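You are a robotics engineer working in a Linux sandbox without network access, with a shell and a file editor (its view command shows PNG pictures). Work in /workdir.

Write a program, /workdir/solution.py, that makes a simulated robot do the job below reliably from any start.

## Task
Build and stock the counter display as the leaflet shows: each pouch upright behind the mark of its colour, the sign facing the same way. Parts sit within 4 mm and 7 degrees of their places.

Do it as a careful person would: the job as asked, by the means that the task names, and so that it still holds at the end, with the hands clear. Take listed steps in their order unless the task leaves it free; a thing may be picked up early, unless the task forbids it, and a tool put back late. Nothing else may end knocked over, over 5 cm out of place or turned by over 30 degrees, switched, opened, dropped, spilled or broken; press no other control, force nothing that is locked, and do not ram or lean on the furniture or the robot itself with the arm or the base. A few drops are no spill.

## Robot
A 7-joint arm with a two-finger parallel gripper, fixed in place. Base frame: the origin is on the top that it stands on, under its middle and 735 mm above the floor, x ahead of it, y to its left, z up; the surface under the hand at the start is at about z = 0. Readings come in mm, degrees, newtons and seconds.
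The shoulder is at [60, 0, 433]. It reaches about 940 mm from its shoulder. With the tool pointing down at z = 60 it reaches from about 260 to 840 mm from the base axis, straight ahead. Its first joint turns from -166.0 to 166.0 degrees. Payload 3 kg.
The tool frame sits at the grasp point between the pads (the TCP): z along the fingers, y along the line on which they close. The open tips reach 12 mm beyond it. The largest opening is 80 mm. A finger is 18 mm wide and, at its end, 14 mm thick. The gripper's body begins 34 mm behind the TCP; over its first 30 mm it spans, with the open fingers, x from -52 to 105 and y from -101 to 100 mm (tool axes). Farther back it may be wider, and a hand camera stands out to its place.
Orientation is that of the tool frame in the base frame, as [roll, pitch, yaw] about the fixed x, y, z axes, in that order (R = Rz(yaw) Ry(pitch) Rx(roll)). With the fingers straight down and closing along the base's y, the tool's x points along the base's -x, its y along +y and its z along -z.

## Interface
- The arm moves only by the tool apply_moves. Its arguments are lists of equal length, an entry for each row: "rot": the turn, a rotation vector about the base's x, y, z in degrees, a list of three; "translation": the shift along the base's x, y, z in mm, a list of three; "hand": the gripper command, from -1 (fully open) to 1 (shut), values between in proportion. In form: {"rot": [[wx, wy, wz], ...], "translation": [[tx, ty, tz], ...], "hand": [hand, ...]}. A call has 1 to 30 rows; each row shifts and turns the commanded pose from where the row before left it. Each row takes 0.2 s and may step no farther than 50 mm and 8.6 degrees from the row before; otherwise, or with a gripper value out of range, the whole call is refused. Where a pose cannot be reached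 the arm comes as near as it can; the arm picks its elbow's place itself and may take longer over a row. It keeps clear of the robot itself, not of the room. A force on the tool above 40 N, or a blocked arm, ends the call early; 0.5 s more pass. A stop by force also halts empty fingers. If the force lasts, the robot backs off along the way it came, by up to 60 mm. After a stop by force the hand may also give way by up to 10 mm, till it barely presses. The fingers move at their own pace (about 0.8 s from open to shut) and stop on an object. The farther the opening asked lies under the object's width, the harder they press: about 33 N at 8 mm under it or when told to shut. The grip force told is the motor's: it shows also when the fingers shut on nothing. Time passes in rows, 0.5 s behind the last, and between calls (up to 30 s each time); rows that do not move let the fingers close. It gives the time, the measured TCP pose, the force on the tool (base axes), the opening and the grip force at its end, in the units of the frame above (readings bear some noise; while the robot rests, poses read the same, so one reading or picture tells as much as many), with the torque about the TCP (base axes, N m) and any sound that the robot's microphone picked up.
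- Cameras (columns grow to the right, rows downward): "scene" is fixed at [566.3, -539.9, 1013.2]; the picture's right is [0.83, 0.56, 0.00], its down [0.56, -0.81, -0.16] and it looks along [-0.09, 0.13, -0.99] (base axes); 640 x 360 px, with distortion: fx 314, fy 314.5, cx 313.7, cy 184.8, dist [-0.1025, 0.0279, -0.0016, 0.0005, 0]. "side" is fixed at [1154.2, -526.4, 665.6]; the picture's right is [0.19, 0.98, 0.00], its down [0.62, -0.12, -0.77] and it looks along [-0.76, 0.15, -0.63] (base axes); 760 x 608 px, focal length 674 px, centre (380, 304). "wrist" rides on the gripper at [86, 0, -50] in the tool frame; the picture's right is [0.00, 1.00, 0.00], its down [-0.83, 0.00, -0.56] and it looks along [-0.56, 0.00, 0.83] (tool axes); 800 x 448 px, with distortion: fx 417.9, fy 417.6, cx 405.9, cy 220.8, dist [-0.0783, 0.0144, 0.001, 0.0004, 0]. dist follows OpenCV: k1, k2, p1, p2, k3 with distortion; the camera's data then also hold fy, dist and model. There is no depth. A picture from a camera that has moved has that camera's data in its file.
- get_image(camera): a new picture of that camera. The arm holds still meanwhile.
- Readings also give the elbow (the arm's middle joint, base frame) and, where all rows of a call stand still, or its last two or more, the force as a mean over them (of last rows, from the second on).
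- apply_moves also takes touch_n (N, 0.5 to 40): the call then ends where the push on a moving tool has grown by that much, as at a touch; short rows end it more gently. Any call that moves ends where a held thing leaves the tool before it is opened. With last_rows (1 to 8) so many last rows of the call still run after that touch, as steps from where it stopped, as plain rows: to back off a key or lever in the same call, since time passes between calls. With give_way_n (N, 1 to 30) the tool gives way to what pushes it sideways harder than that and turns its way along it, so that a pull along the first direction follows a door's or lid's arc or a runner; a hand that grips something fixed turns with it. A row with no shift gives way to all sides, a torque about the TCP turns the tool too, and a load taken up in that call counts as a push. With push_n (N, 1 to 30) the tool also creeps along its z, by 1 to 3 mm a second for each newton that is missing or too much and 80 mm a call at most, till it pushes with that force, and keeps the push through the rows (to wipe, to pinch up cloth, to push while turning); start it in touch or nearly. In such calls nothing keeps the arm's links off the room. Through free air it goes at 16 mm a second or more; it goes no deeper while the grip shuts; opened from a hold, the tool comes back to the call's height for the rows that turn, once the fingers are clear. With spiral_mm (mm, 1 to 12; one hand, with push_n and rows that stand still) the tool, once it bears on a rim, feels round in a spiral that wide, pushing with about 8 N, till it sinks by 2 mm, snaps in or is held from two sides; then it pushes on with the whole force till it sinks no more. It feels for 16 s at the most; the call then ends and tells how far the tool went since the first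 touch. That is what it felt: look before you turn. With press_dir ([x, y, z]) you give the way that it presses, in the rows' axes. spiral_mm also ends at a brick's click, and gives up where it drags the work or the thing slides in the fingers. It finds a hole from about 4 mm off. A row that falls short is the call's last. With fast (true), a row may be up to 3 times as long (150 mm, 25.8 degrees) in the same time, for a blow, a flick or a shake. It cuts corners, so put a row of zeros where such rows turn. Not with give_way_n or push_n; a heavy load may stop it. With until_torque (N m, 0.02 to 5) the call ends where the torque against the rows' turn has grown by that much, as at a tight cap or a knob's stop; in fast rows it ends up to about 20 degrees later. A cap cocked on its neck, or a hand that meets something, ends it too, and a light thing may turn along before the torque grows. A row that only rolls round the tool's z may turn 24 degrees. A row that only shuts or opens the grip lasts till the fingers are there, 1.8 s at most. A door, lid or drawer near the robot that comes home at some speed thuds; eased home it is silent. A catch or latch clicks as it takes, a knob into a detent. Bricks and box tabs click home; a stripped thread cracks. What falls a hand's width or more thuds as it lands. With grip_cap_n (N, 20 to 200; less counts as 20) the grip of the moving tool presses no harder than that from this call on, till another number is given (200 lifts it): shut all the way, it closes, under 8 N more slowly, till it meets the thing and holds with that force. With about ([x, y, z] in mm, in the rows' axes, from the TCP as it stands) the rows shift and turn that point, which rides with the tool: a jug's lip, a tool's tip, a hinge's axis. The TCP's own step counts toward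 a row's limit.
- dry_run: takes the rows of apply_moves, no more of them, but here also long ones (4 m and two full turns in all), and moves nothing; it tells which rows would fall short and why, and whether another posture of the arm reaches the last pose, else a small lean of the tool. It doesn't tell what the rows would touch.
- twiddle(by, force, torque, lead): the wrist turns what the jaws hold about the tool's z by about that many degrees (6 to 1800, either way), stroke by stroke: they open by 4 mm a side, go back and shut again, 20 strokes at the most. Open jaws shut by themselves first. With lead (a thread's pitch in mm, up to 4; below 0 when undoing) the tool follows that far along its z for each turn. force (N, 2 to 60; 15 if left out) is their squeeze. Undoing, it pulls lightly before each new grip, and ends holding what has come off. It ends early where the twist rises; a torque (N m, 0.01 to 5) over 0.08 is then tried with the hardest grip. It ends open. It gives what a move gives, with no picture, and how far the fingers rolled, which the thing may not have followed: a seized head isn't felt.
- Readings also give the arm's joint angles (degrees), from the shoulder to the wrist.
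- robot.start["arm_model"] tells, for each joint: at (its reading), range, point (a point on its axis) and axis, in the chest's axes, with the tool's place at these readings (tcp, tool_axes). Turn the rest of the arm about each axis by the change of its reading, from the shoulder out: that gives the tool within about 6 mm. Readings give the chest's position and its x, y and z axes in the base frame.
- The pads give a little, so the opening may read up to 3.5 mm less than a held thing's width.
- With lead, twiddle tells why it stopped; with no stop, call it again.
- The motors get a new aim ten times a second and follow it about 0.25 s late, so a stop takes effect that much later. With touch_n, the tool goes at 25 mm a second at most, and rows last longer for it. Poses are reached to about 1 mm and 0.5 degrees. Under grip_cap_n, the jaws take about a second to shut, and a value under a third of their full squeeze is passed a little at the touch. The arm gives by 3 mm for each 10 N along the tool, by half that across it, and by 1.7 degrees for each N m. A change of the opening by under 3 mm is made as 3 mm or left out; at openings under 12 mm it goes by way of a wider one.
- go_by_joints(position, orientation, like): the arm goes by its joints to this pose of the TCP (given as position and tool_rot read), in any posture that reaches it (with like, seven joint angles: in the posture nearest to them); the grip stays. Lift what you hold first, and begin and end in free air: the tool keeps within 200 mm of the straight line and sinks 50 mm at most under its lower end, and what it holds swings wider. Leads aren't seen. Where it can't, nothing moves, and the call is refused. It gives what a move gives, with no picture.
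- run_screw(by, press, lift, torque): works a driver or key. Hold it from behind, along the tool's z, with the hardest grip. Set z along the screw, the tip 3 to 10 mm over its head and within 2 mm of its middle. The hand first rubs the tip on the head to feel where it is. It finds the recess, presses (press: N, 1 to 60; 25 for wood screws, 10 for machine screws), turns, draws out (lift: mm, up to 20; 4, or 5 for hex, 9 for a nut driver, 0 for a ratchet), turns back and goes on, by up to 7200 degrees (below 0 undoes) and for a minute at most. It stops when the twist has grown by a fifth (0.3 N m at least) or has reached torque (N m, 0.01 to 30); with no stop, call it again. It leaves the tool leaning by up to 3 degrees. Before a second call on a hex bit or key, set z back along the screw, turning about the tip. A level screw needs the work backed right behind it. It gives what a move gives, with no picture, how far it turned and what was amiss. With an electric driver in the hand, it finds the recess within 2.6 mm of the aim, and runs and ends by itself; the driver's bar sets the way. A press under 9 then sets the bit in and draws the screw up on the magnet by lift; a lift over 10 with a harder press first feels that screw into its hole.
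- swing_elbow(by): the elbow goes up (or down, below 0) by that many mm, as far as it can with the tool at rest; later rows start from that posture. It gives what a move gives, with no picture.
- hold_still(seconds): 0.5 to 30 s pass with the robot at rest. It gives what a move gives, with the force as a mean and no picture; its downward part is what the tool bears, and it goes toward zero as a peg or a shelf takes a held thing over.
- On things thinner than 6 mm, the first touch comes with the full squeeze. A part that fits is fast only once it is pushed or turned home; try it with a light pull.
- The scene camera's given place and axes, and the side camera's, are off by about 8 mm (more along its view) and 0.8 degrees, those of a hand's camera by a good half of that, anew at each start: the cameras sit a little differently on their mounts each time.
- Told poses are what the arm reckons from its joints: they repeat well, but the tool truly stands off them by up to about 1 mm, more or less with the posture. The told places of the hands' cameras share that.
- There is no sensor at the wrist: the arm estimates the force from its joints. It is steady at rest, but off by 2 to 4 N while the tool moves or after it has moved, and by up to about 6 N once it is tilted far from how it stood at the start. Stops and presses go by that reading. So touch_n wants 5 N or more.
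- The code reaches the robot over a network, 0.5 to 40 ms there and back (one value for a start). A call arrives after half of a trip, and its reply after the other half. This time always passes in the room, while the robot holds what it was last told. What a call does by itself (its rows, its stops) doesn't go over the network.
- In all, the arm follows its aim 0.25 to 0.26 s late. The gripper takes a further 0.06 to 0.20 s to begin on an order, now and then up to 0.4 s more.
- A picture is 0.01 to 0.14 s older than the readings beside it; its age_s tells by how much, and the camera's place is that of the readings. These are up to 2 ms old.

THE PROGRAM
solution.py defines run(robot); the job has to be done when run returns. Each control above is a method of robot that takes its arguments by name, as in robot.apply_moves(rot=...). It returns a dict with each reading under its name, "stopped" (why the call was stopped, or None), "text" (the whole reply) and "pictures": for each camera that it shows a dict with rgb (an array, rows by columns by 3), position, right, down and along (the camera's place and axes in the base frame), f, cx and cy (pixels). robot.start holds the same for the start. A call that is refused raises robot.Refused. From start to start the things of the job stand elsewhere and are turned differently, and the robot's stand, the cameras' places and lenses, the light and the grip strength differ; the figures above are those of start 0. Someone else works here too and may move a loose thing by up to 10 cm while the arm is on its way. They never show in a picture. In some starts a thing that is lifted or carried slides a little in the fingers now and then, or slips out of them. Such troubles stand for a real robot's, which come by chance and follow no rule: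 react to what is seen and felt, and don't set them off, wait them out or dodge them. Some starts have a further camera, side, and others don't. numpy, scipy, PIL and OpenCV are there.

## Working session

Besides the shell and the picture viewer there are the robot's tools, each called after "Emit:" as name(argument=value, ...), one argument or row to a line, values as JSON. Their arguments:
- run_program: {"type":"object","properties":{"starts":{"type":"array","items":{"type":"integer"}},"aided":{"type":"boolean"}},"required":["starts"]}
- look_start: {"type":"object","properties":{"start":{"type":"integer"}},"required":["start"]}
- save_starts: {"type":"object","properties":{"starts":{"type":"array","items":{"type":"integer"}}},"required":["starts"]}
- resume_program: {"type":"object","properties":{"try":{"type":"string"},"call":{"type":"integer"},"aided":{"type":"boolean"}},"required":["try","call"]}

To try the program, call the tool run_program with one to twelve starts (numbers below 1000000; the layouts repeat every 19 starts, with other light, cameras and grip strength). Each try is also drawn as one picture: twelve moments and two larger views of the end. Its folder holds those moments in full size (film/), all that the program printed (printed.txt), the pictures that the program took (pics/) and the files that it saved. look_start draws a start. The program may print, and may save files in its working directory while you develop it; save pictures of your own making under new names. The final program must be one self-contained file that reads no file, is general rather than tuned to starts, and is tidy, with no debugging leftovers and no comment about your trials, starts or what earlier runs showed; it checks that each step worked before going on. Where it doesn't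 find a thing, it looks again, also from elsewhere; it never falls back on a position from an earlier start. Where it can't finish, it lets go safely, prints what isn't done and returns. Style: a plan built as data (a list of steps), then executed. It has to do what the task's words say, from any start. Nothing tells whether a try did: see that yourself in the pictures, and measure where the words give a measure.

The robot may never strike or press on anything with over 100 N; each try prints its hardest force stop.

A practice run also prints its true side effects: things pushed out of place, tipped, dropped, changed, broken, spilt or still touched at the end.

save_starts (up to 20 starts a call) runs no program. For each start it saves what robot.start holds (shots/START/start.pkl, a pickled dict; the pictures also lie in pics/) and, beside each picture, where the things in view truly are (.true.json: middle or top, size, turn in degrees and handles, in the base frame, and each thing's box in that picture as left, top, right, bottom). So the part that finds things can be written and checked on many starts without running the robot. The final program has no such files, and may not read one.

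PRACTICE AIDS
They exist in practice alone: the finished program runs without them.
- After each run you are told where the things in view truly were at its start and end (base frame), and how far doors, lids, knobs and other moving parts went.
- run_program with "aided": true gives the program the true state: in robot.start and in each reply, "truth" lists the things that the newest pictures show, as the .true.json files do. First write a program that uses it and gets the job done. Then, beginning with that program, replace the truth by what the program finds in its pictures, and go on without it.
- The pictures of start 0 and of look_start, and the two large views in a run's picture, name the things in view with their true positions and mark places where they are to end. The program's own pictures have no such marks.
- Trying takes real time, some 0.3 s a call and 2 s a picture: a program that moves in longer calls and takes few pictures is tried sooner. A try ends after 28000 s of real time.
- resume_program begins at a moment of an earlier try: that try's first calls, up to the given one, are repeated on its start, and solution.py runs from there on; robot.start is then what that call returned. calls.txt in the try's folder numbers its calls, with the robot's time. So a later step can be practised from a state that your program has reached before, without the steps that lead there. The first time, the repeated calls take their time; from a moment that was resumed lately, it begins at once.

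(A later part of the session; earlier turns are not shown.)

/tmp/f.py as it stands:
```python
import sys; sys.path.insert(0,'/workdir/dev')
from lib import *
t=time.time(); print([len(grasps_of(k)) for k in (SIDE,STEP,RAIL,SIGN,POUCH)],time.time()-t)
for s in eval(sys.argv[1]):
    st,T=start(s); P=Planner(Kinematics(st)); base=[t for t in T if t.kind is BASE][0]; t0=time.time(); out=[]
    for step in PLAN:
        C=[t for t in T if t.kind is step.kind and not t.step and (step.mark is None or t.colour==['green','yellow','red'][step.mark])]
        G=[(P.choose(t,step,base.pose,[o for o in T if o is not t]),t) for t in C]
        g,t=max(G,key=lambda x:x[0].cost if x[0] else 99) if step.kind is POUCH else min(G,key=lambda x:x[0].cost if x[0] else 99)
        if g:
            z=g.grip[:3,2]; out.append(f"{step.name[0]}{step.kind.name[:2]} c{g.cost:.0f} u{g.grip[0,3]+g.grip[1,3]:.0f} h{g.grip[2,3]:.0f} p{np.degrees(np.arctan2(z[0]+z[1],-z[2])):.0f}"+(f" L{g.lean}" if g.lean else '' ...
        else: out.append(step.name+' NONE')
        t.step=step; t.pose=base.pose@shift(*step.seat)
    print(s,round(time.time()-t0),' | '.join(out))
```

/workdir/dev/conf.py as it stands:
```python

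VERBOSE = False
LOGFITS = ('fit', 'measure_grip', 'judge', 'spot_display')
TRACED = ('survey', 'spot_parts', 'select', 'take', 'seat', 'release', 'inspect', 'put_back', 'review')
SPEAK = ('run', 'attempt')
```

```bash
cd /workdir; ls; ls runs; wc -l src/*.py dev/*.py; cat dev/build.sh
```

```text
__pycache__
dev
pics
runs
shots
solution.py
src
start0
tab.py
002_start1
003_start2
004_start14
005_start1
006_start4
007_start4
008_start0
008_start4
009_start4
010_start4
011_start1
011_start2
011_start3
011_start4
012_start4
012_start5
012_start6
012_start7
012_start8
012_start9
013_start8
014_start7
014_start8
015_start10
015_start11
015_start12
015_start13
015_start14
015_start7
015_start8
015_start9
   25 src/00_head.py
  193 src/10_geometry.py
  282 src/20_vision.py
   98 src/25_kinds.py
  185 src/30_arm.py
  182 src/40_planner.py
   89 src/50_finding.py
  453 src/60_job.py
    7 dev/base0.py
    5 dev/conf.py
   25 dev/evalpouch.py
   14 dev/evaltrack.py
   30 dev/explib.py
   23 dev/fit0.py
   24 dev/geo.py
  155 dev/hooks.py
   54 dev/kin.py
   29 dev/lib.py
   27 dev/refine.py
   33 dev/shots.py
   15 dev/show.py
 1948 total
#!/bin/bash
# usage: build.sh [final | extra dev files...]
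cd /workdir
if [ "$1" = final ]; then cat src/*.py > solution.py; else
{ cat src/*.py; cat dev/conf.py dev/hooks.py; for f in "$@"; do cat dev/$f.py; done; } > solution.py; fi
python3 -m py_compile solution.py && wc -l solution.py
```

```bash
cd /workdir; cat src/00_head.py src/10_geometry.py src/20_vision.py
```

```text
"""Builds and stocks the counter display.  Lengths are in mm, angles in degrees, forces in N."""
import math
from dataclasses import dataclass, replace
from functools import cached_property, lru_cache
from itertools import permutations, product

import cv2
import numpy as np
from numpy.linalg import inv
from scipy.optimize import least_squares
from scipy.spatial import ConvexHull, cKDTree
from scipy.spatial.transform import Rotation

SIDE_X = 95.2
MARK_X = (-59.1, 0.0, 59.1)
EDGE_NOISE = 0.5
PITCHES = (0, -8, 8, -15, 15, -22, 22, -29, 29, -36, 36, -43, 43)
AJAR = 13.0         # the opening with which the fingers go round a part
TOUCH = 7.0
CRUISE = 300.0      # nothing on the counter, the leaflet included, is this tall
COLOURS = {         # hue, its tolerance, and the purity from which a colour counts
    'red': (2, 14, 0.48), 'yellow': (45, 13, 0.57), 'green': (122, 40, 0.3),
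    'pink': (335, 19, 0.35), 'blue': (217, 28, 0.38), 'card': (33, 13, 0.36),
}
FLAVOURS = ('green', 'yellow', 'red')


# ---------------------------------------------------------------- geometry

def unit(vector):
    return np.asarray(vector, float) / np.linalg.norm(vector)


def wrap(angle):
    return (angle + 180) % 360 - 180


def pose(turn, place):
    result = np.eye(4)
    result[:3, :3], result[:3, 3] = turn, place
    return result


def shift(x=0.0, y=0.0, z=0.0):
    return pose(np.eye(3), (x, y, z))


def spin(x=0.0, y=0.0, z=0.0):
    """A turn by a rotation vector in degrees."""
    return pose(Rotation.from_rotvec((x, y, z), degrees=True).as_matrix(), 0)


def nudge(change):
    """The pose for a shift and a rotation vector, or the poses for rows of them."""
    change = np.asarray(change, float)
    result = np.tile(np.eye(4), change.shape[:-1] + (1, 1))
    result[..., :3, :3] = Rotation.from_rotvec(change[..., 3:], degrees=True).as_matrix()
    result[..., :3, 3] = change[..., :3]
    return result


def difference(origin, other):
    """The shift and the turn that lead from one pose to another, in the first one's axes."""
    step = inv(origin) @ other
    return np.r_[step[:3, 3], Rotation.from_matrix(step[:3, :3]).as_rotvec(degrees=True)]


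def apply(transform, points):
    offset = transform[:3, 3] if transform.ndim == 2 else transform[:, None, :3, 3]
    return np.asarray(points, float) @ transform[..., :3, :3].swapaxes(-1, -2) + offset


def yaw_of(transform):
    return np.degrees(np.arctan2(transform[1, 0], transform[0, 0]))


def levelled(place, height):
    return shift(*place[:2, 3], height) @ spin(z=yaw_of(place))


def hand_turn(heading, pitch=0.0):
    """Fingers down and the hand camera looking toward heading; pitch swings the fingertips that way."""
    return spin(z=heading) @ spin(y=180 - pitch)


def box(x, y, z):
    return np.array(list(product(x, y, z)), float)


def outline(corners):
    return [(corner, corners[(i + 1) % len(corners)]) for i, corner in enumerate(corners)]


class Shape:
    """Convex solids (for hiding and clearance) and the edges that show in pictures.

    The edges of a labelled shape run counterclockwise round patches of vivid colour.
    """

    def __init__(self, solids, edges=(), labelled=False):
        self.labelled = labelled
        hulls = [ConvexHull(corners) for corners in solids]
        faces = [np.unique(hull.equations.round(6), axis=0) for hull in hulls]
        self.faces = np.array([np.resize(face, (max(map(len, faces)), 4)) for face in faces])
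        self.corners = np.vstack(solids)
        self.middle = (self.corners.min(0) + self.corners.max(0)) / 2
        self.half = self.corners.max(0) - self.middle
        self.radius = np.linalg.norm(self.corners - self.middle, axis=1).max()
        skin = []
        for hull in hulls:
            for a, b, c in hull.points[hull.simplices]:
                count = int(max(np.linalg.norm(b - a), np.linalg.norm(c - a)) / 3) + 1
                u, v = np.array([(i, j) for i in range(count + 1) for j in range(count + 1 - i)]).T / count
                skin.append(a + np.outer(u, b - a) + np.outer(v, c - a))
        skin = np.vstack([self.corners] + skin)
        self.skin = skin[np.unique((skin / 5).round(), axis=0, return_index=True)[1]]
        samples = []
        for number, (a, b) in enumerate(np.array(edges, float)):
            length = np.linalg.norm(b - a)
            count = max(2, int(length / 3.5))
            for share in (np.arange(count) + 1) / (count + 1):
                samples.append((*(a + share * (b - a)), *(b - a) / length, number))
        samples = np.array(samples).reshape(-1, 7)
        self.points, self.tangents, self.edge_numbers = samples[:, :3], samples[:, 3:6], samples[:, 6]

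    def distance(self, points):
        """A lower bound of each point's distance from the shape, below 0 inside."""
        return (points @ self.faces[..., :3].transpose(0, 2, 1) + self.faces[:, None, :, 3]).max(2).min(0)

    def entry(self, eye, points, grown=0.0):
        """At what share of its length each line from the eye to a point enters the shape; inf if it doesn't."""
        near = (self.faces[..., :3] @ eye + self.faces[..., 3] - grown)[:, None]
        far = points @ self.faces[..., :3].transpose(0, 2, 1) + self.faces[:, None, :, 3] - grown
        with np.errstate(divide='ignore', invalid='ignore'):
            crossing = near / (near - far)
        enters = np.where(near > 0, np.where(far > 0, 2, crossing), 0).max(2)
        leaves = np.where((far > 0) & (near <= 0), crossing, 1).min(2)
        return np.where(enters < leaves, enters, np.inf).min(0)


def extrusion(profile, thickness, axis):
    """An upright profile, drawn out along x (axis 0) or y (axis 1)."""
    def corner(u, z, side):
        return (side * thickness / 2, u, z) if axis == 0 else (u, side * thickness / 2, z)

    sides = outline(profile)
    cuts = sorted({u for u, _ in profile})
    solids = []
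    for left, right in zip(cuts, cuts[1:]):
        spans = [sorted(side) for side in sides if min(side)[0] <= left and max(side)[0] >= right]
        solids.append([corner(u, np.interp(u, *zip(*span)), side)
                       for span in spans for u in (left, right) for side in (-1, 1)])
    edges = [(corner(*a, side), corner(*b, side)) for a, b in sides for side in (-1, 1) if math.dist(a, b) > 3]
    edges += [(corner(*a, -1), corner(*a, 1)) for a in profile]
    return Shape(solids, edges)


def side_shape():
    def notch(y, top):
        return [(y - 5.5, top), (y - 3.45, top - 2), (y - 3.45, top - 18),
                (y + 3.45, top - 18), (y + 3.45, top - 2), (y + 5.5, top)]

    notches = notch(-40, 56) + notch(-8, 96) + notch(24, 131.2) + notch(40, 168)
    return extrusion([(-53, 0), (-53, 52.5), (-50, 56)] + notches + [(50, 168), (53, 165), (53, 0)], 6, 0)


def board_shape(height):
    """A rail or the sign: a board with two notches in its lower edge."""
    half = [(89.3, 0), (91.3, 2), (91.3, 18), (99.5, 18), (99.5, 2), (101.5, 0),
            (110, 0), (110, height - 3), (107, height)]
    return extrusion(half + [(-x, z) for x, z in half[::-1]], 6, 1)


def step_shape():
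    return extrusion([(-18.8, 0), (-18.8, 48), (13.2, 48), (13.2, 61.8), (18.8, 61.8), (18.8, 0)], 180.6, 0)


def pouch_shape():
    """The film is clear, so only the two labels give edges."""
    body = box((-27.5, 27.5), (-10.5, 10.5), (0, 56))
    roof = np.vstack([box((-27.5, 27.5), (-10.5, 10.5), (56,)), box((-27.5, 27.5), (-0.4, 0.4), (80,))])
    fin = box((-27.5, 27.5), (-0.4, 0.4), (80, 92))
    label = [(-22, 1, 82), (22, 1, 82), (22, 4.9, 72.2), (22, 9.9, 62.4), (-22, 9.9, 62.4), (-22, 4.9, 72.2)]
    return Shape([body, roof, fin], outline(label) + outline(apply(spin(z=180), label)), labelled=True)


def base_shape():
    inner, outer, end, front, back, top = SIDE_X - 3.4, SIDE_X + 3.4, 53.5, -11.9, 27.9, 24
    solids = [box((-inner, inner), (-66, front), (0, top)), box((-inner, inner), (back, 66), (0, top)),
              box((-inner, inner), (front - 1, back + 1), (0, 16))]
    edges = outline([(-118, -66, top), (118, -66, top), (118, 66, top), (-118, 66, top)])
    edges += [((-inner, y, z), (inner, y, z)) for y in (front, back) for z in (16, top)]
    for s in (-1, 1):
        solids += [box((s * outer, s * 118), (-66, 66), (0, top))]
        solids += [box((s * (inner - 1), s * (outer + 1)), (y * end, y * 66), (0, top)) for y in (-1, 1)]
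        slot = [(inner, front), (inner, -end), (outer, -end), (outer, end), (inner, end), (inner, back)]
        edges += outline([(s * x, y, top) for x, y in slot])[:-1]
    for x in MARK_X:
        edges += outline([(x - 26, -63.6, 24.6), (x + 26, -63.6, 24.6), (x + 26, -46.6, 24.6), (x - 26, -46.6, 24.6)])
    return Shape(solids, edges)


@lru_cache(maxsize=None)
def finger_shape(opening):
    solids = []
    for s in (-1, 1):
        y = s * opening / 2
        solids += [box((-9, 9), (y, y + s * 14), (-8, 12)),
                   np.vstack([box((-9, 9), (y, y + s * 15), (-6,)), box((-11, 11), (y, y + s * 27), (-24, -34))])]
    return Shape(solids)


def palm_shape():
    """The hand without its fingers: body, counter block, wrist, camera and the camera's stalk."""
    camera = apply(shift(86, 0, -50) @ spin(y=-34), box((-17, 17), (-17, 17), (-32, 0)))
    stalk = np.vstack([box((22,), (-7, 7), (-103, -87)), box((92,), (-7, 7), (-81, -65))])
    return Shape([box((-24, 24), (-101, 100), (-110, -34)), box((-52, -22), (-20, 20), (-95, -34)),
                  box((-50, 50), (-101, 50), (-260, -100)), camera, stalk])


# ---------------------------------------------------------------- pictures and edge fitting

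def sample(image, pixels):
    return cv2.remap(image, pixels.astype(np.float32), None, cv2.INTER_CUBIC, borderMode=cv2.BORDER_REPLICATE)


class View:
    """One picture with its camera.  eye is the camera's pose: x right, y down, z along the view."""

    def __init__(self, picture):
        self.rgb = np.asarray(picture['rgb'])
        self.smooth = cv2.GaussianBlur(self.rgb.astype(np.float32), (0, 0), 0.6)
        axes = Rotation.from_matrix(np.array([picture[key] for key in ('right', 'down', 'along')]).T).as_matrix()
        self.told = pose(axes, picture['position'])
        self.eye = self.told
        self.focal = np.array([picture['f'], picture.get('fy', picture['f'])])
        self.centre = np.array([picture['cx'], picture['cy']])
        self.lens = picture.get('dist', [0] * 5)
        self.size = np.array(self.rgb.shape[1::-1])
        self.tool = None
        self.opening = None
        self.carried = []

    @cached_property
    def vividness(self):
        """How pure the colour is, with thin lettering filled in."""
        purity = 1 - (self.smooth.min(2) + 8) / (self.smooth.max(2) + 8)
        return cv2.morphologyEx(purity, cv2.MORPH_CLOSE, cv2.getStructuringElement(cv2.MORPH_ELLIPSE, (7, 7)))

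    def likeness(self, colour):
        hue, width, purity = COLOURS[colour]
        hues = cv2.cvtColor(self.smooth, cv2.COLOR_RGB2HSV)[..., 0]
        return np.exp(-(wrap(hues - hue) / width) ** 4) * np.clip(0.5 + (self.vividness - purity) / 0.16, 0, 1)

    def texture(self, grain):
        """The light and dark of details some pixels wide, whatever the lighting."""
        level = np.log(self.smooth.mean(2) + 10)
        return np.tanh(8 * (cv2.GaussianBlur(level, (0, 0), grain) - cv2.GaussianBlur(level, (0, 0), 2.5 * grain)))

    def project(self, points, eye=None):
        """Pixels of the points; those behind or far beside the camera land outside the picture."""
        local = apply(inv(self.eye if eye is None else eye), points)
        depth = np.maximum(local[..., 2], 1e-3)
        x, y = np.clip(local[..., 0] / depth, -1.6, 1.6), np.clip(local[..., 1] / depth, -1.6, 1.6)
        k1, k2, p1, p2, k3 = self.lens
        r2 = x * x + y * y
        gain = 1 + r2 * (k1 + r2 * (k2 + r2 * k3))
        bent = np.stack([x * gain + 2 * p1 * x * y + p2 * (r2 + 2 * x * x),
                         y * gain + 2 * p2 * x * y + p1 * (r2 + 2 * y * y)], -1)
        return bent * self.focal + self.centre

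    def contains(self, pixels, margin=5):
        return ((pixels > margin) & (pixels < self.size - 1 - margin)).all(-1)

    def open_to(self, points, shape=None, others=()):
        """Which points are in the picture and hidden neither by the hand and its load nor by other things."""
        seen = self.contains(self.project(points))
        blockers = [(other.shape, other.pose, 0.8) for other in (*others, *self.carried)]
        if shape is not None:
            blockers.append((*shape, -0.1))
        if self.tool is not None:
            blockers.append((finger_shape(round(self.opening)), self.tool, 2.0))
        for blocker, place, grown in blockers:
            back = inv(place)
            local, eye = apply(back, points), apply(back, self.eye[:3, 3])
            ray = local - eye
            share = np.clip(ray @ (blocker.middle - eye) / (ray * ray).sum(1), 0, 1)
            close = seen & (np.linalg.norm(eye + share[:, None] * ray - blocker.middle, axis=1) < blocker.radius + 3)
            if close.any():
                seen[close] = np.isinf(blocker.entry(eye, local[close], grown))
        return seen


class Probes:
    """Short scans across the edges that a thing should show in a view."""

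    def __init__(self, view, shape, place, chosen, reach):
        self.view, self.reach = view, reach
        self.local = shape.points[chosen]
        points = apply(place, self.local)
        self.pixels = view.project(points)
        along = view.project(points + shape.tangents[chosen] @ place[:3, :3].T) - self.pixels
        along /= np.linalg.norm(along, axis=1, keepdims=True) + 1e-9
        self.normals = along[:, ::-1] * (-1, 1)
        self.weights = self.uncrowded(shape.edge_numbers[chosen])
        steps = np.arange(-reach - 1, reach + 1.1, 0.5)
        line = self.pixels[:, None] + steps[:, None] * self.normals[:, None]
        image = view.vividness if shape.labelled else view.smooth
        scan = sum(sample(image, line + k * along[:, None]) for k in (-1.5, 0, 1.5)) / 3
        if shape.labelled:
            slope = 6 * (scan[:, :-2] - scan[:, 2:]).clip(0)
        else:
            scan /= 2 * np.sqrt(scan.mean((1, 2), keepdims=True).clip(0) + 20)
            slope = np.linalg.norm(scan[:, 2:] - scan[:, :-2], axis=2)
        before, self.slope, after = slope[:, :-2], slope[:, 1:-1], slope[:, 2:]
        floor = max(0.1, 2.2 * np.percentile(slope, 30))
        self.peaks = (self.slope > before) & (self.slope >= after) & (self.slope > floor)
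        self.strength = np.where(self.peaks, self.slope / (self.slope + 3 * floor), 0)
        self.offsets = steps[2:-2] + 0.25 * (before - after) / np.minimum(before - 2 * self.slope + after, -1e-6)

    def uncrowded(self, edge_numbers):
        """Less weight where a parallel edge lies so close that the two blur into one."""
        weights = np.ones(len(self.pixels))
        a, b = cKDTree(self.pixels).query_pairs(9, output_type='ndarray').T
        across = np.abs(((self.pixels[a] - self.pixels[b]) * self.normals[a]).sum(1))
        parallel = np.abs((self.normals[a] * self.normals[b]).sum(1)) > 0.95
        crowded = (edge_numbers[a] != edge_numbers[b]) & parallel & (across < 3.2)
        weights[a[crowded]] = weights[b[crowded]] = 0.15
        return weights

    def slopes(self, transforms):
        """How far each edge moves across itself under each of these changed poses (thing, eye)."""
        moved = [self.view.project(apply(place, self.local), eye) for place, eye in transforms]
        return ((np.array(moved) - self.pixels) * self.normals).sum(2).T

    def votes(self, offsets, blur):
        """The support for each column of trial offsets."""
        width = np.arange(-int(4 * blur) - 1, int(4 * blur) + 2)
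        table = np.zeros_like(self.strength)
        padded = np.pad(self.strength, ((0, 0), (len(width) // 2,) * 2))
        for start, k in enumerate(width):
            np.maximum(table, padded[:, start:start + table.shape[1]] * np.exp(-(k / 2 / blur) ** 2 / 2), out=table)
        table[:, [0, -1]] = 0
        index = np.clip(np.rint(2 * (offsets + self.reach)), 0, table.shape[1] - 1).astype(int)
        return self.weights @ np.take_along_axis(table, index, 1)

    def nearest(self, blur):
        """The offset of the likeliest edge in each scan, and its weight (0 where there is none)."""
        score = np.where(self.peaks, np.sqrt(self.slope) * np.exp(-(self.offsets / blur) ** 2 / 2), 0)
        rows, best = np.arange(len(score)), score.argmax(1)
        return self.offsets[rows, best], self.strength[rows, best] * self.weights

    def found(self):
        return (self.peaks & (np.abs(self.offsets) < 0.9)).any(1)


@dataclass
class Fit:
    pose: np.ndarray
    support: float = 0.0    # the share of the expected edges that are there
    count: float = 0.0      # how many edge points were expected
    ends: float = 0.0       # the same share for the edges that fix the place along the pivot's x

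    def good(self, support=0.6, count=25):
        return self.support >= support and self.count >= count


def probe(views, shape, place, others, reach, shown=None):
    """Probes for each view, and which edge points they stand for."""
    if shown is None:
        shown = [view.open_to(apply(place, shape.points), (shape, place), others) for view in views]
    return [Probes(view, shape, place, chosen, reach) for view, chosen in zip(views, shown) if chosen.sum() > 3], shown


def fit_edges(views, shape, place, doubt, others=(), pivot=None):
    """Moves a shape from a guessed pose till its edges lie on those in the views.

    doubt holds the guess's standard deviations: shifts along and turns about the axes of pivot,
    a pose in the shape's frame.
    """
    doubt = np.maximum(np.array(doubt, float), 1e-4)
    pivot = shift(*shape.middle) if pivot is None else pivot
    change, width = np.zeros(6), 1.0
    random = np.random.default_rng(0)

    def placed(step):
        return place @ pivot @ nudge(step) @ inv(pivot)

    def linear(probes):
        return probes.slopes([(placed(change + 0.01 * axis), None) for axis in np.eye(6)]) / 0.01

    for _ in range(4):
        scans, _ = probe(views, shape, placed(change), others, 1)
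        if not scans:
            return Fit(place)
        slopes = [linear(scan) for scan in scans]
        sway = np.percentile(np.linalg.norm(np.vstack(slopes) * doubt * width, axis=1), 70)
        if sway < 1:
            break
        scans, _ = probe(views, shape, placed(change), others, int(min(3 * sway + 3, 70)))
        trials, scale = random.normal(size=(1500, 6)) * doubt * width, width
        for _ in range(3):
            trials[0] = 0 if scale == width else trials[0]
            score = sum(scan.votes(slope @ trials.T, max(0.7, sway * scale / width / 5))
                        for scan, slope in zip(scans, slopes))
            score = score / (score.max() + 1e-9) - 0.004 * (((change + trials) / doubt) ** 2).sum(1)
            leaders = trials[np.argsort(-score)[:20]]
            scale *= 0.4
            trials = np.vstack([leaders, np.repeat(leaders, 30, 0) + random.normal(size=(600, 6)) * doubt * scale])
        change, width = change + leaders[0], width * 0.3
    shown = None
    for blur in (2.5, 2.0, 1.5, 1.2, 1.0, 1.0):
        scans, shown = probe(views, shape, placed(change), others, 5, shown)
        if not scans:
            return Fit(place)
        slopes = np.vstack([linear(scan) for scan in scans])
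        offsets, weights = np.hstack([scan.nearest(blur) for scan in scans])
        step = np.zeros(6)
        for _ in range(4):
            trust = weights / (1 + ((offsets - slopes @ step) / (0.4 * blur)) ** 2) ** 2 / EDGE_NOISE ** 2
            normal = slopes.T * trust @ slopes + np.diag(doubt ** -2)
            step = np.linalg.solve(normal, slopes.T @ (trust * offsets) - change / doubt ** 2)
        change += step
    weights, found = np.hstack([(scan.weights, scan.found()) for scan in scans])
    across = weights * (np.abs(slopes[:, 0]) > 0.3 * np.linalg.norm(slopes[:, :3], axis=1))
    return Fit(placed(change), weights @ found / weights.sum(), weights.sum(), across @ found / (across.sum() + 1))


class Imprint:
    """How a pouch looked as it was gripped.  Seen edge-on, only its print and its contents tell how it slides."""

    def __init__(self, view, shape, place, others):
        self.view, self.place = view, place
        camera = inv(place) @ view.eye
        rays = apply(camera, 300 * box(np.arange(-0.2, 0.2, 0.008), np.arange(-0.55, 0.55, 0.008), (1,)))
        eye = camera[:3, 3]
        share = shape.entry(eye, rays)
        points = eye + (rays - eye)[np.isfinite(share)] * share[np.isfinite(share), None]
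        points = points[view.open_to(apply(place, points), None, others)]
        vivid = cv2.erode(view.vividness, np.ones((5, 5)))
        self.points = points[sample(vivid, view.project(apply(place, points))[None])[0] > 0.35]

    def follow(self, view, place, doubt, others, pivot):
        """Like fit_edges; the support is the likeness of the two pictures."""
        points = self.points[view.open_to(apply(place, self.points), None, others)]
        if len(points) < 100:
            return Fit(place)

        def placed(changes):
            return place @ pivot @ nudge(changes * doubt) @ inv(pivot)

        def shades(image, seen, places):
            values = sample(image, seen.project(apply(places, points)))
            values -= values.mean(1, keepdims=True)
            return values / (np.linalg.norm(values, axis=1, keepdims=True) + 1e-9)

        change, trials = np.zeros(6), 1.2 * np.random.default_rng(0).normal(size=(1000, 6))
        for grain in (4, 2.5, 1.5):
            then, image = shades(self.view.texture(grain), self.view, self.place[None])[0], view.texture(grain)
            trials = np.vstack([change, trials])
            change = trials[np.argmax(shades(image, view, placed(trials)) @ then - 0.005 * (trials ** 2).sum(1))]
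            for _ in range(8):
                now = shades(image, view, placed(change + 0.1 * np.vstack([np.zeros(6), np.eye(6), -np.eye(6)])))
                slopes = (now[1:7] - now[7:]) / 0.2
                change = change + np.linalg.solve(slopes @ slopes.T + 0.01 * np.eye(6),
                                                  slopes @ (then - now[0]) - 0.01 * change)
            trials = np.zeros(6)
        return Fit(placed(change), now[0] @ then, len(points))


def calibrate(views, shape, place, mount):
    """Fits the hand camera's offset on its mount and a level shape's pose to views from all round.

    Returns the offset, the pose, and the worst view's share of edges that are where they should be.
    """
    doubt = np.r_[6, 6, 12, 1, 1, 1, 20, 20, 0.7, 0.1, 0.1, 5, np.tile([0.3, 0.3, 0.3, 0.03, 0.03, 0.03], len(views))]
    sightings = []
    for view in views:
        view.eye = view.told @ mount
        own = fit_edges([view], shape, place, (6, 6, 6, 0.8, 0.8, 1.5))
        own = fit_edges([view], shape, own.pose, (1, 1, 2, 0.5, 0.5, 0.3))
        scans, _ = probe([view], shape, own.pose, (), 5)
        if not scans or not own.good():
            return mount, place, 0.0
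        offsets, weights = scans[0].nearest(1.0)
        sightings.append((scans[0], offsets, weights / (1 + (offsets / 0.4) ** 2) ** 2))
    level = shift(*place[:2, 3]) @ spin(z=yaw_of(place))

    def misfits(values):
        return [scan.slopes([(level @ nudge(values[6:12]), scan.view.told @ nudge(values[:6]) @ nudge(wobble))])[:, 0]
                - offsets for (scan, offsets, _), wobble in zip(sightings, values[12:].reshape(-1, 6))]

    def cost(values):
        edges = [misfit * np.sqrt(weights) / EDGE_NOISE for misfit, (_, _, weights) in zip(misfits(values), sightings)]
        return np.hstack(edges + [values / doubt])

    values = least_squares(cost, np.zeros(len(doubt)), x_scale=doubt, max_nfev=12).x
    wobble = np.abs(values[12:] / doubt[12:]).max()
    shares = [np.average(np.abs(misfit) < 1, weights=weights) for misfit, (_, _, weights) in zip(misfits(values), sightings)]
    return nudge(values[:6]), level @ nudge(values[6:12]), min(shares) if wobble < 6 else 0.0
```

```bash
cd /workdir; cat src/25_kinds.py src/30_arm.py
```

```text
# ---------------------------------------------------------------- the kit and the plan

@dataclass(frozen=True, eq=False)
class Kind:
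    name: str
    shape: Shape
    patches: tuple              # level cuts (x, y, half length, half width, z) in which its colour shows
    colourings: tuple           # the colours that those patches may have
    holds: tuple = ()           # places (x, y) on its upper edge where it may be held, the best first
    depth: float = 0.0          # how far under that edge the fingertips may go
    heading: float = 0.0        # of the hand, in the part's frame, for pads flat on its faces
    reversible: bool = False    # it may go in either way round
    leans: tuple = (0,)         # it yields to pads that lean by so much
    hops: tuple = ()            # sideways offsets (x, y) to try when it won't go in
    floor: float = 6.0          # the height at which it stands at first
    pinch: float = 5.5          # the opening when it is held
    sure: float = 0.68          # the share of its edges that proves it to be there

    @property
    def axes(self):
        """A pose in its middle, with x along it."""
        return shift(*self.shape.middle) @ spin(z=self.heading)

    def proved(self, fit, allowance=0.0):
        return fit.support > self.sure - allowance and fit.ends > 0.75 * self.sure - allowance / 2


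def both_ways(*places, y=0):
    return ((0, y), *[(sign * x, y) for x in places for sign in (1, -1)])


def plain(*colours):
    return tuple((colour,) * 3 for colour in colours)


NUDGES = ((0, 0), (0, 0), (2.5, 0.8), (-2.5, -0.8), (2.5, -0.8), (-2.5, 0.8), (5.5, 0), (-5.5, 0))
BASE = Kind('base', base_shape(), tuple((x, -55, 25, 7, 24.6) for x in MARK_X), tuple(permutations(FLAVOURS)),
            floor=0.0)
SIDE = Kind('side', side_shape(), ((0, 0, 3, 51, 30), (0, 21, 3, 30, 75), (0, 40, 3, 12, 125)), plain('card'),
            tuple((0, y) for y in (42, 34, 24, 12, 4)), 34, heading=90,
            hops=2 * both_ways(0.3, 0.1, 0.6) + both_ways(1, 1.5))
STEP = Kind('step block', step_shape(), ((0, 0, 89, 17, 46), (0, 16, 89, 3, 60)), plain('blue'),
            both_ways(12, 24, 32, 38, y=16), 12,
            hops=((0, 0), (0, 0), (-0.1, 0), (0, 0.8), (-0.1, -0.8), (0, 1.5), (0, -1.5)))
RAIL = Kind('rail', board_shape(36), ((0, 0, 108, 3, 34), (0, 0, 108, 3, 24)), plain('pink'),
            both_ways(8, 16, 24, 34), 24, reversible=True, hops=NUDGES)
SIGN = Kind('sign', board_shape(68), ((0, 0, 108, 3, 66), (0, 0, 108, 3, 54)), plain('yellow'),
            both_ways(8, 16, 24), 30, hops=NUDGES)
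POUCH = Kind('pouch', pouch_shape(), ((0, 0, 21, 3, 76), (0, 0, 21, 7, 64)), plain(*FLAVOURS),
             both_ways(6, 12), 11, reversible=True, leans=(0, 5, -5, 10, -10), hops=NUDGES, pinch=1.1, sure=0.36)
PARTS = (SIGN, RAIL, SIDE, POUCH, STEP)


@dataclass(frozen=True)
class Step:
    name: str
    kind: Kind
    seat: tuple         # the middle of the part's foot, in the base's frame
    entry: float        # the height over the seat at which the part first comes between others
    mark: int = None    # the colour mark that a pouch stands behind
    drop: int = 0       # a part may be let go this far over its seat


PLAN = [
    Step('left side', SIDE, (-SIDE_X, 0, 10), 14),
    Step('right side', SIDE, (SIDE_X, 0, 10), 14),
    Step('step block', STEP, (0, 8, 16), 126),
    Step('front rail', RAIL, (0, -40, 30), 36),
    Step('middle rail', RAIL, (0, -8, 70), 36),
    Step('back rail', RAIL, (0, 24, 105.2), 36),
    *[Step(f'back {place} pouch', POUCH, (MARK_X[mark], 9, 64), 78, mark)
      for mark, place in enumerate(('left', 'middle', 'right'))],
    *[Step(f'front {place} pouch', POUCH, (MARK_X[mark], -25, 24), 82, mark, drop=14)
      for mark, place in enumerate(('left', 'middle', 'right'))],
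    Step('sign', SIGN, (0, 40, 142), 36),
]


@dataclass(eq=False)
class Thing:
    kind: Kind
    pose: np.ndarray
    colours: tuple = None
    step: Step = None       # the step that has put it into the display
    seated: bool = None     # whether it sits there as it should; None till that is seen

    @property
    def shape(self):
        return self.kind.shape

    @property
    def middle(self):
        return apply(self.pose, self.shape.middle)

    def overlaps(self, other):
        return (other.shape.distance(apply(inv(other.pose) @ self.pose, self.shape.skin)) < 2).mean() > 0.08


# ---------------------------------------------------------------- the arm

class Trouble(Exception):
    """Something went otherwise than planned; the step is begun anew."""


class Kinematics:
    """The arm's chain, for choosing postures with the elbow up and the joints off their stops."""

    def __init__(self, start):
        model = start['arm_model']
        axes, origin = np.array(start['chest axes'], float).T, np.array(start['chest position'], float)
        self.at = np.array(model['at'], float)
        self.low, self.high = np.array(model['range'], float).T
        self.points = np.array(model['point']) @ axes.T + origin
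        self.axes = np.array([unit(axes @ axis) for axis in model['axis']])
        self.tool = pose(axes @ np.array(model['tool_axes']).T, axes @ model['tcp'] + origin)
        self.shoulder = self.points[0]

    def bearing(self, places):
        away = np.asarray(places)[..., :2] - self.shoulder[:2]
        return np.degrees(np.arctan2(away[..., 1], away[..., 0]))

    def forward(self, joints):
        """Tool poses, and each joint's point and axis, for rows of joint angles."""
        chain = np.tile(np.eye(4), (len(joints), 1, 1))
        points, axes = [], []
        for point, axis, angle in zip(self.points, self.axes, np.radians(joints - self.at).T):
            points.append(chain[:, :3, :3] @ point + chain[:, :3, 3])
            axes.append(chain[:, :3, :3] @ axis)
            twist = np.zeros((4, 4))
            twist[:3, :3], twist[:3, 3] = np.cross(np.eye(3), axis), np.cross(point, axis)
            chain = chain @ (np.eye(4) + np.multiply.outer(np.sin(angle), twist)
                             + np.multiply.outer(1 - np.cos(angle), twist @ twist))
        return chain @ self.tool, np.stack(points, 1), np.stack(axes, 1)

    def solve(self, poses, seeds=None):
        """Joint angles for each tool pose, and how strained each posture is (inf if out of reach)."""
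        poses = np.asarray(poses)
        if seeds is not None:
            return self.descend(poses, np.array(seeds, float))
        bearing = self.bearing(poses[:, :3, 3])
        heading = np.degrees(np.arctan2(poses[:, 1, 1], poses[:, 0, 1])) - 90
        middle = (self.low[6] + self.high[6]) / 2
        seeds = np.tile([0., 25, 0, 115, 0, 40, 0], (len(poses), 1))
        seeds[:, 0], seeds[:, 6] = bearing, middle + wrap(bearing - heading - middle)
        joints, strain = self.descend(poses, seeds.copy())
        hard = np.flatnonzero((strain > 5) & (joints[:, 3] > 100))
        for swing in (-30, 30) if len(hard) else ():
            other, other_strain = self.descend(poses[hard], seeds[hard] + [-swing, 0, swing, 0, 0, 0, 0])
            better = other_strain < strain[hard]
            joints[hard[better]], strain[hard[better]] = other[better], other_strain[better]
        return joints, strain

    def descend(self, poses, joints):
        upright = np.array([0, 0, 1, 0, 0, 0, 0])
        margin = np.array([12, 12, 12, 6, 12, 8, 14])
        for count in range(28):
            tools, points, axes = self.forward(joints)
            turn = Rotation.from_matrix(poses[:, :3, :3] @ tools[:, :3, :3].transpose(0, 2, 1)).as_rotvec()
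            error = np.hstack([poses[:, :3, 3] - tools[:, :3, 3], 300 * turn])
            jacobian = np.radians(np.concatenate([np.cross(axes, tools[:, None, :3, 3] - points), 300 * axes], 2))
            over = joints - np.clip(joints, self.low + margin, self.high - margin)
            ease = 0.01 if count < 23 else 0.0
            damping = 0.02 + ease * (60 * (over != 0) + upright)
            normal = jacobian @ jacobian.transpose(0, 2, 1) + damping[:, :, None] * np.eye(7)
            pull = (jacobian @ error[:, :, None])[:, :, 0] - ease * (60 * over + upright * joints)
            step = np.linalg.solve(normal, pull[:, :, None])[:, :, 0]
            joints += step * np.minimum(1, 20 / (np.abs(step).max(1, keepdims=True) + 1e-9))
        slack = np.minimum(joints - self.low, self.high - joints)
        out = np.radians(self.bearing(poses[:, :3, 3]))
        elbow = points[:, 3] - self.shoulder
        aside = np.abs(elbow[:, 1] * np.cos(out) - elbow[:, 0] * np.sin(out))
        behind = np.maximum(0, -elbow[:, 0] * np.cos(out) - elbow[:, 1] * np.sin(out))
        strain = (aside / 80) ** 2 + (behind / 70) ** 2 + (np.maximum(0, 55 - joints[:, 3]) / 10) ** 2
        strain += 6 * (np.maximum(0, 1 - slack / (2 * margin)) ** 2).sum(1)
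        reached = (np.linalg.norm(error, axis=1) < 0.5) & (slack.min(1) > 1.5) & (joints[:, 3] > 32)
        natural = (aside < 160) & (behind < 130) & (np.abs(joints[:, 4]) < 70)
        return joints, np.where(reached & natural, strain, np.inf)


def between(start, end, share):
    turn = Rotation.from_matrix(end[:3, :3] @ start[:3, :3].T).as_rotvec() * share
    return pose(Rotation.from_rotvec(turn).as_matrix() @ start[:3, :3], start[:3, 3] + share * (end - start)[:3, 3])


def gap(start, end):
    """The distance and the angle between two poses."""
    step = difference(start, end)
    return np.linalg.norm(step[:3]), np.linalg.norm(step[3:])


class Arm:
    """The robot's controls, with the commanded pose (aim) and the measured one (tool) kept up to date."""

    def __init__(self, robot):
        self.robot = robot
        self.kinematics = Kinematics(robot.start)
        self.note(robot.start)
        self.aim = self.tool
        self.asked_opening = min(self.opening, 80.0)
        self.told_mount = inv(self.tool) @ View(robot.start['pictures']['wrist']).told
        self.mount = np.eye(4)

    def note(self, reading):
        self.reading = reading
        self.tool = pose(Rotation.from_euler('xyz', reading['tool_rot'], degrees=True).as_matrix(), reading['position'])
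        self.joints = np.array(reading['joint angles'], float)
        self.opening = reading['opening']
        if reading['stopped']:
            self.aim = self.tool
        return reading['stopped']

    def arrival(self):
        """None if the tool has come to its aim."""
        length, angle = gap(self.aim, self.tool)
        if length < 6 and angle < 4:
            return None
        self.aim = self.tool
        return 'the arm fell short'

    def glide(self, *goals, pace=30.0, **options):
        """Straight moves through the goals at pace mm a row.  Returns why they were stopped, or None."""
        rows = []
        for goal in goals:
            length, angle = gap(self.aim, goal)
            count = max(1, math.ceil(length / pace), math.ceil(angle / min(8.0, pace / 2)))
            turn = Rotation.from_matrix(goal[:3, :3] @ self.aim[:3, :3].T).as_rotvec(degrees=True)
            rows += [((turn / count).tolist(), ((goal - self.aim)[:3, 3] / count).tolist())] * count
            self.aim = goal
        for first in range(0, len(rows), 30):
            turns, shifts = map(list, zip(*rows[first:first + 30]))
            hand = [1 - self.asked_opening / 40] * len(turns)
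            if self.note(self.robot.apply_moves(rot=turns, translation=shifts, hand=hand, **options)):
                return self.reading['stopped']
        return self.arrival()

    def swing(self, goal, joints, splits=2):
        """A move by joints to a chosen posture, in parts if need be.  Returns why it was stopped, or None."""
        angles = Rotation.from_matrix(goal[:3, :3]).as_euler('xyz', degrees=True)
        try:
            reading = self.robot.go_by_joints(position=goal[:3, 3].tolist(), orientation=angles.tolist(),
                                              like=joints.tolist())
        except self.robot.Refused as refusal:
            halfway = (self.joints + joints) / 2
            via = self.kinematics.forward(halfway[None])[0][0]
            via[2, 3] = max(via[2, 3], min(self.aim[2, 3], goal[2, 3]))
            if not splits:
                return str(refusal)
            return self.swing(via, halfway, splits - 1) or self.swing(goal, joints, splits - 1)
        self.aim = goal
        return self.note(reading) or self.arrival()

    def trim(self, goal, lead=(0, 0, 0), within=0.5):
        """Brings a point in the tool's frame to its place at the goal; the joints stick too much for a finer turn."""
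        for _ in range(4):
            miss = apply(goal, lead) - apply(self.tool, lead)
            if gap(self.tool, goal)[1] > 0.6:
                stopped = self.glide(goal @ inv(self.tool) @ self.aim)
            elif np.linalg.norm(miss * (1, 1, 0.6)) > within:
                stopped = self.glide(shift(*0.8 * miss) @ self.aim)
            else:
                return
            if stopped:
                return

    def grip(self, opening):
        self.asked_opening = float(opening)
        return self.glide(self.aim)

    def rest(self, seconds=0.5):
        self.note(self.robot.hold_still(seconds=seconds))

    def look(self):
        """A picture from the hand camera, taken at rest."""
        self.rest()
        view = View(self.robot.get_image(camera='wrist')['pictures']['wrist'])
        view.eye = view.told @ self.mount
        view.tool, view.opening = self.tool, self.opening
        return view

    def overview(self):
        return View(self.robot.get_image(camera='scene')['pictures']['scene'])
```

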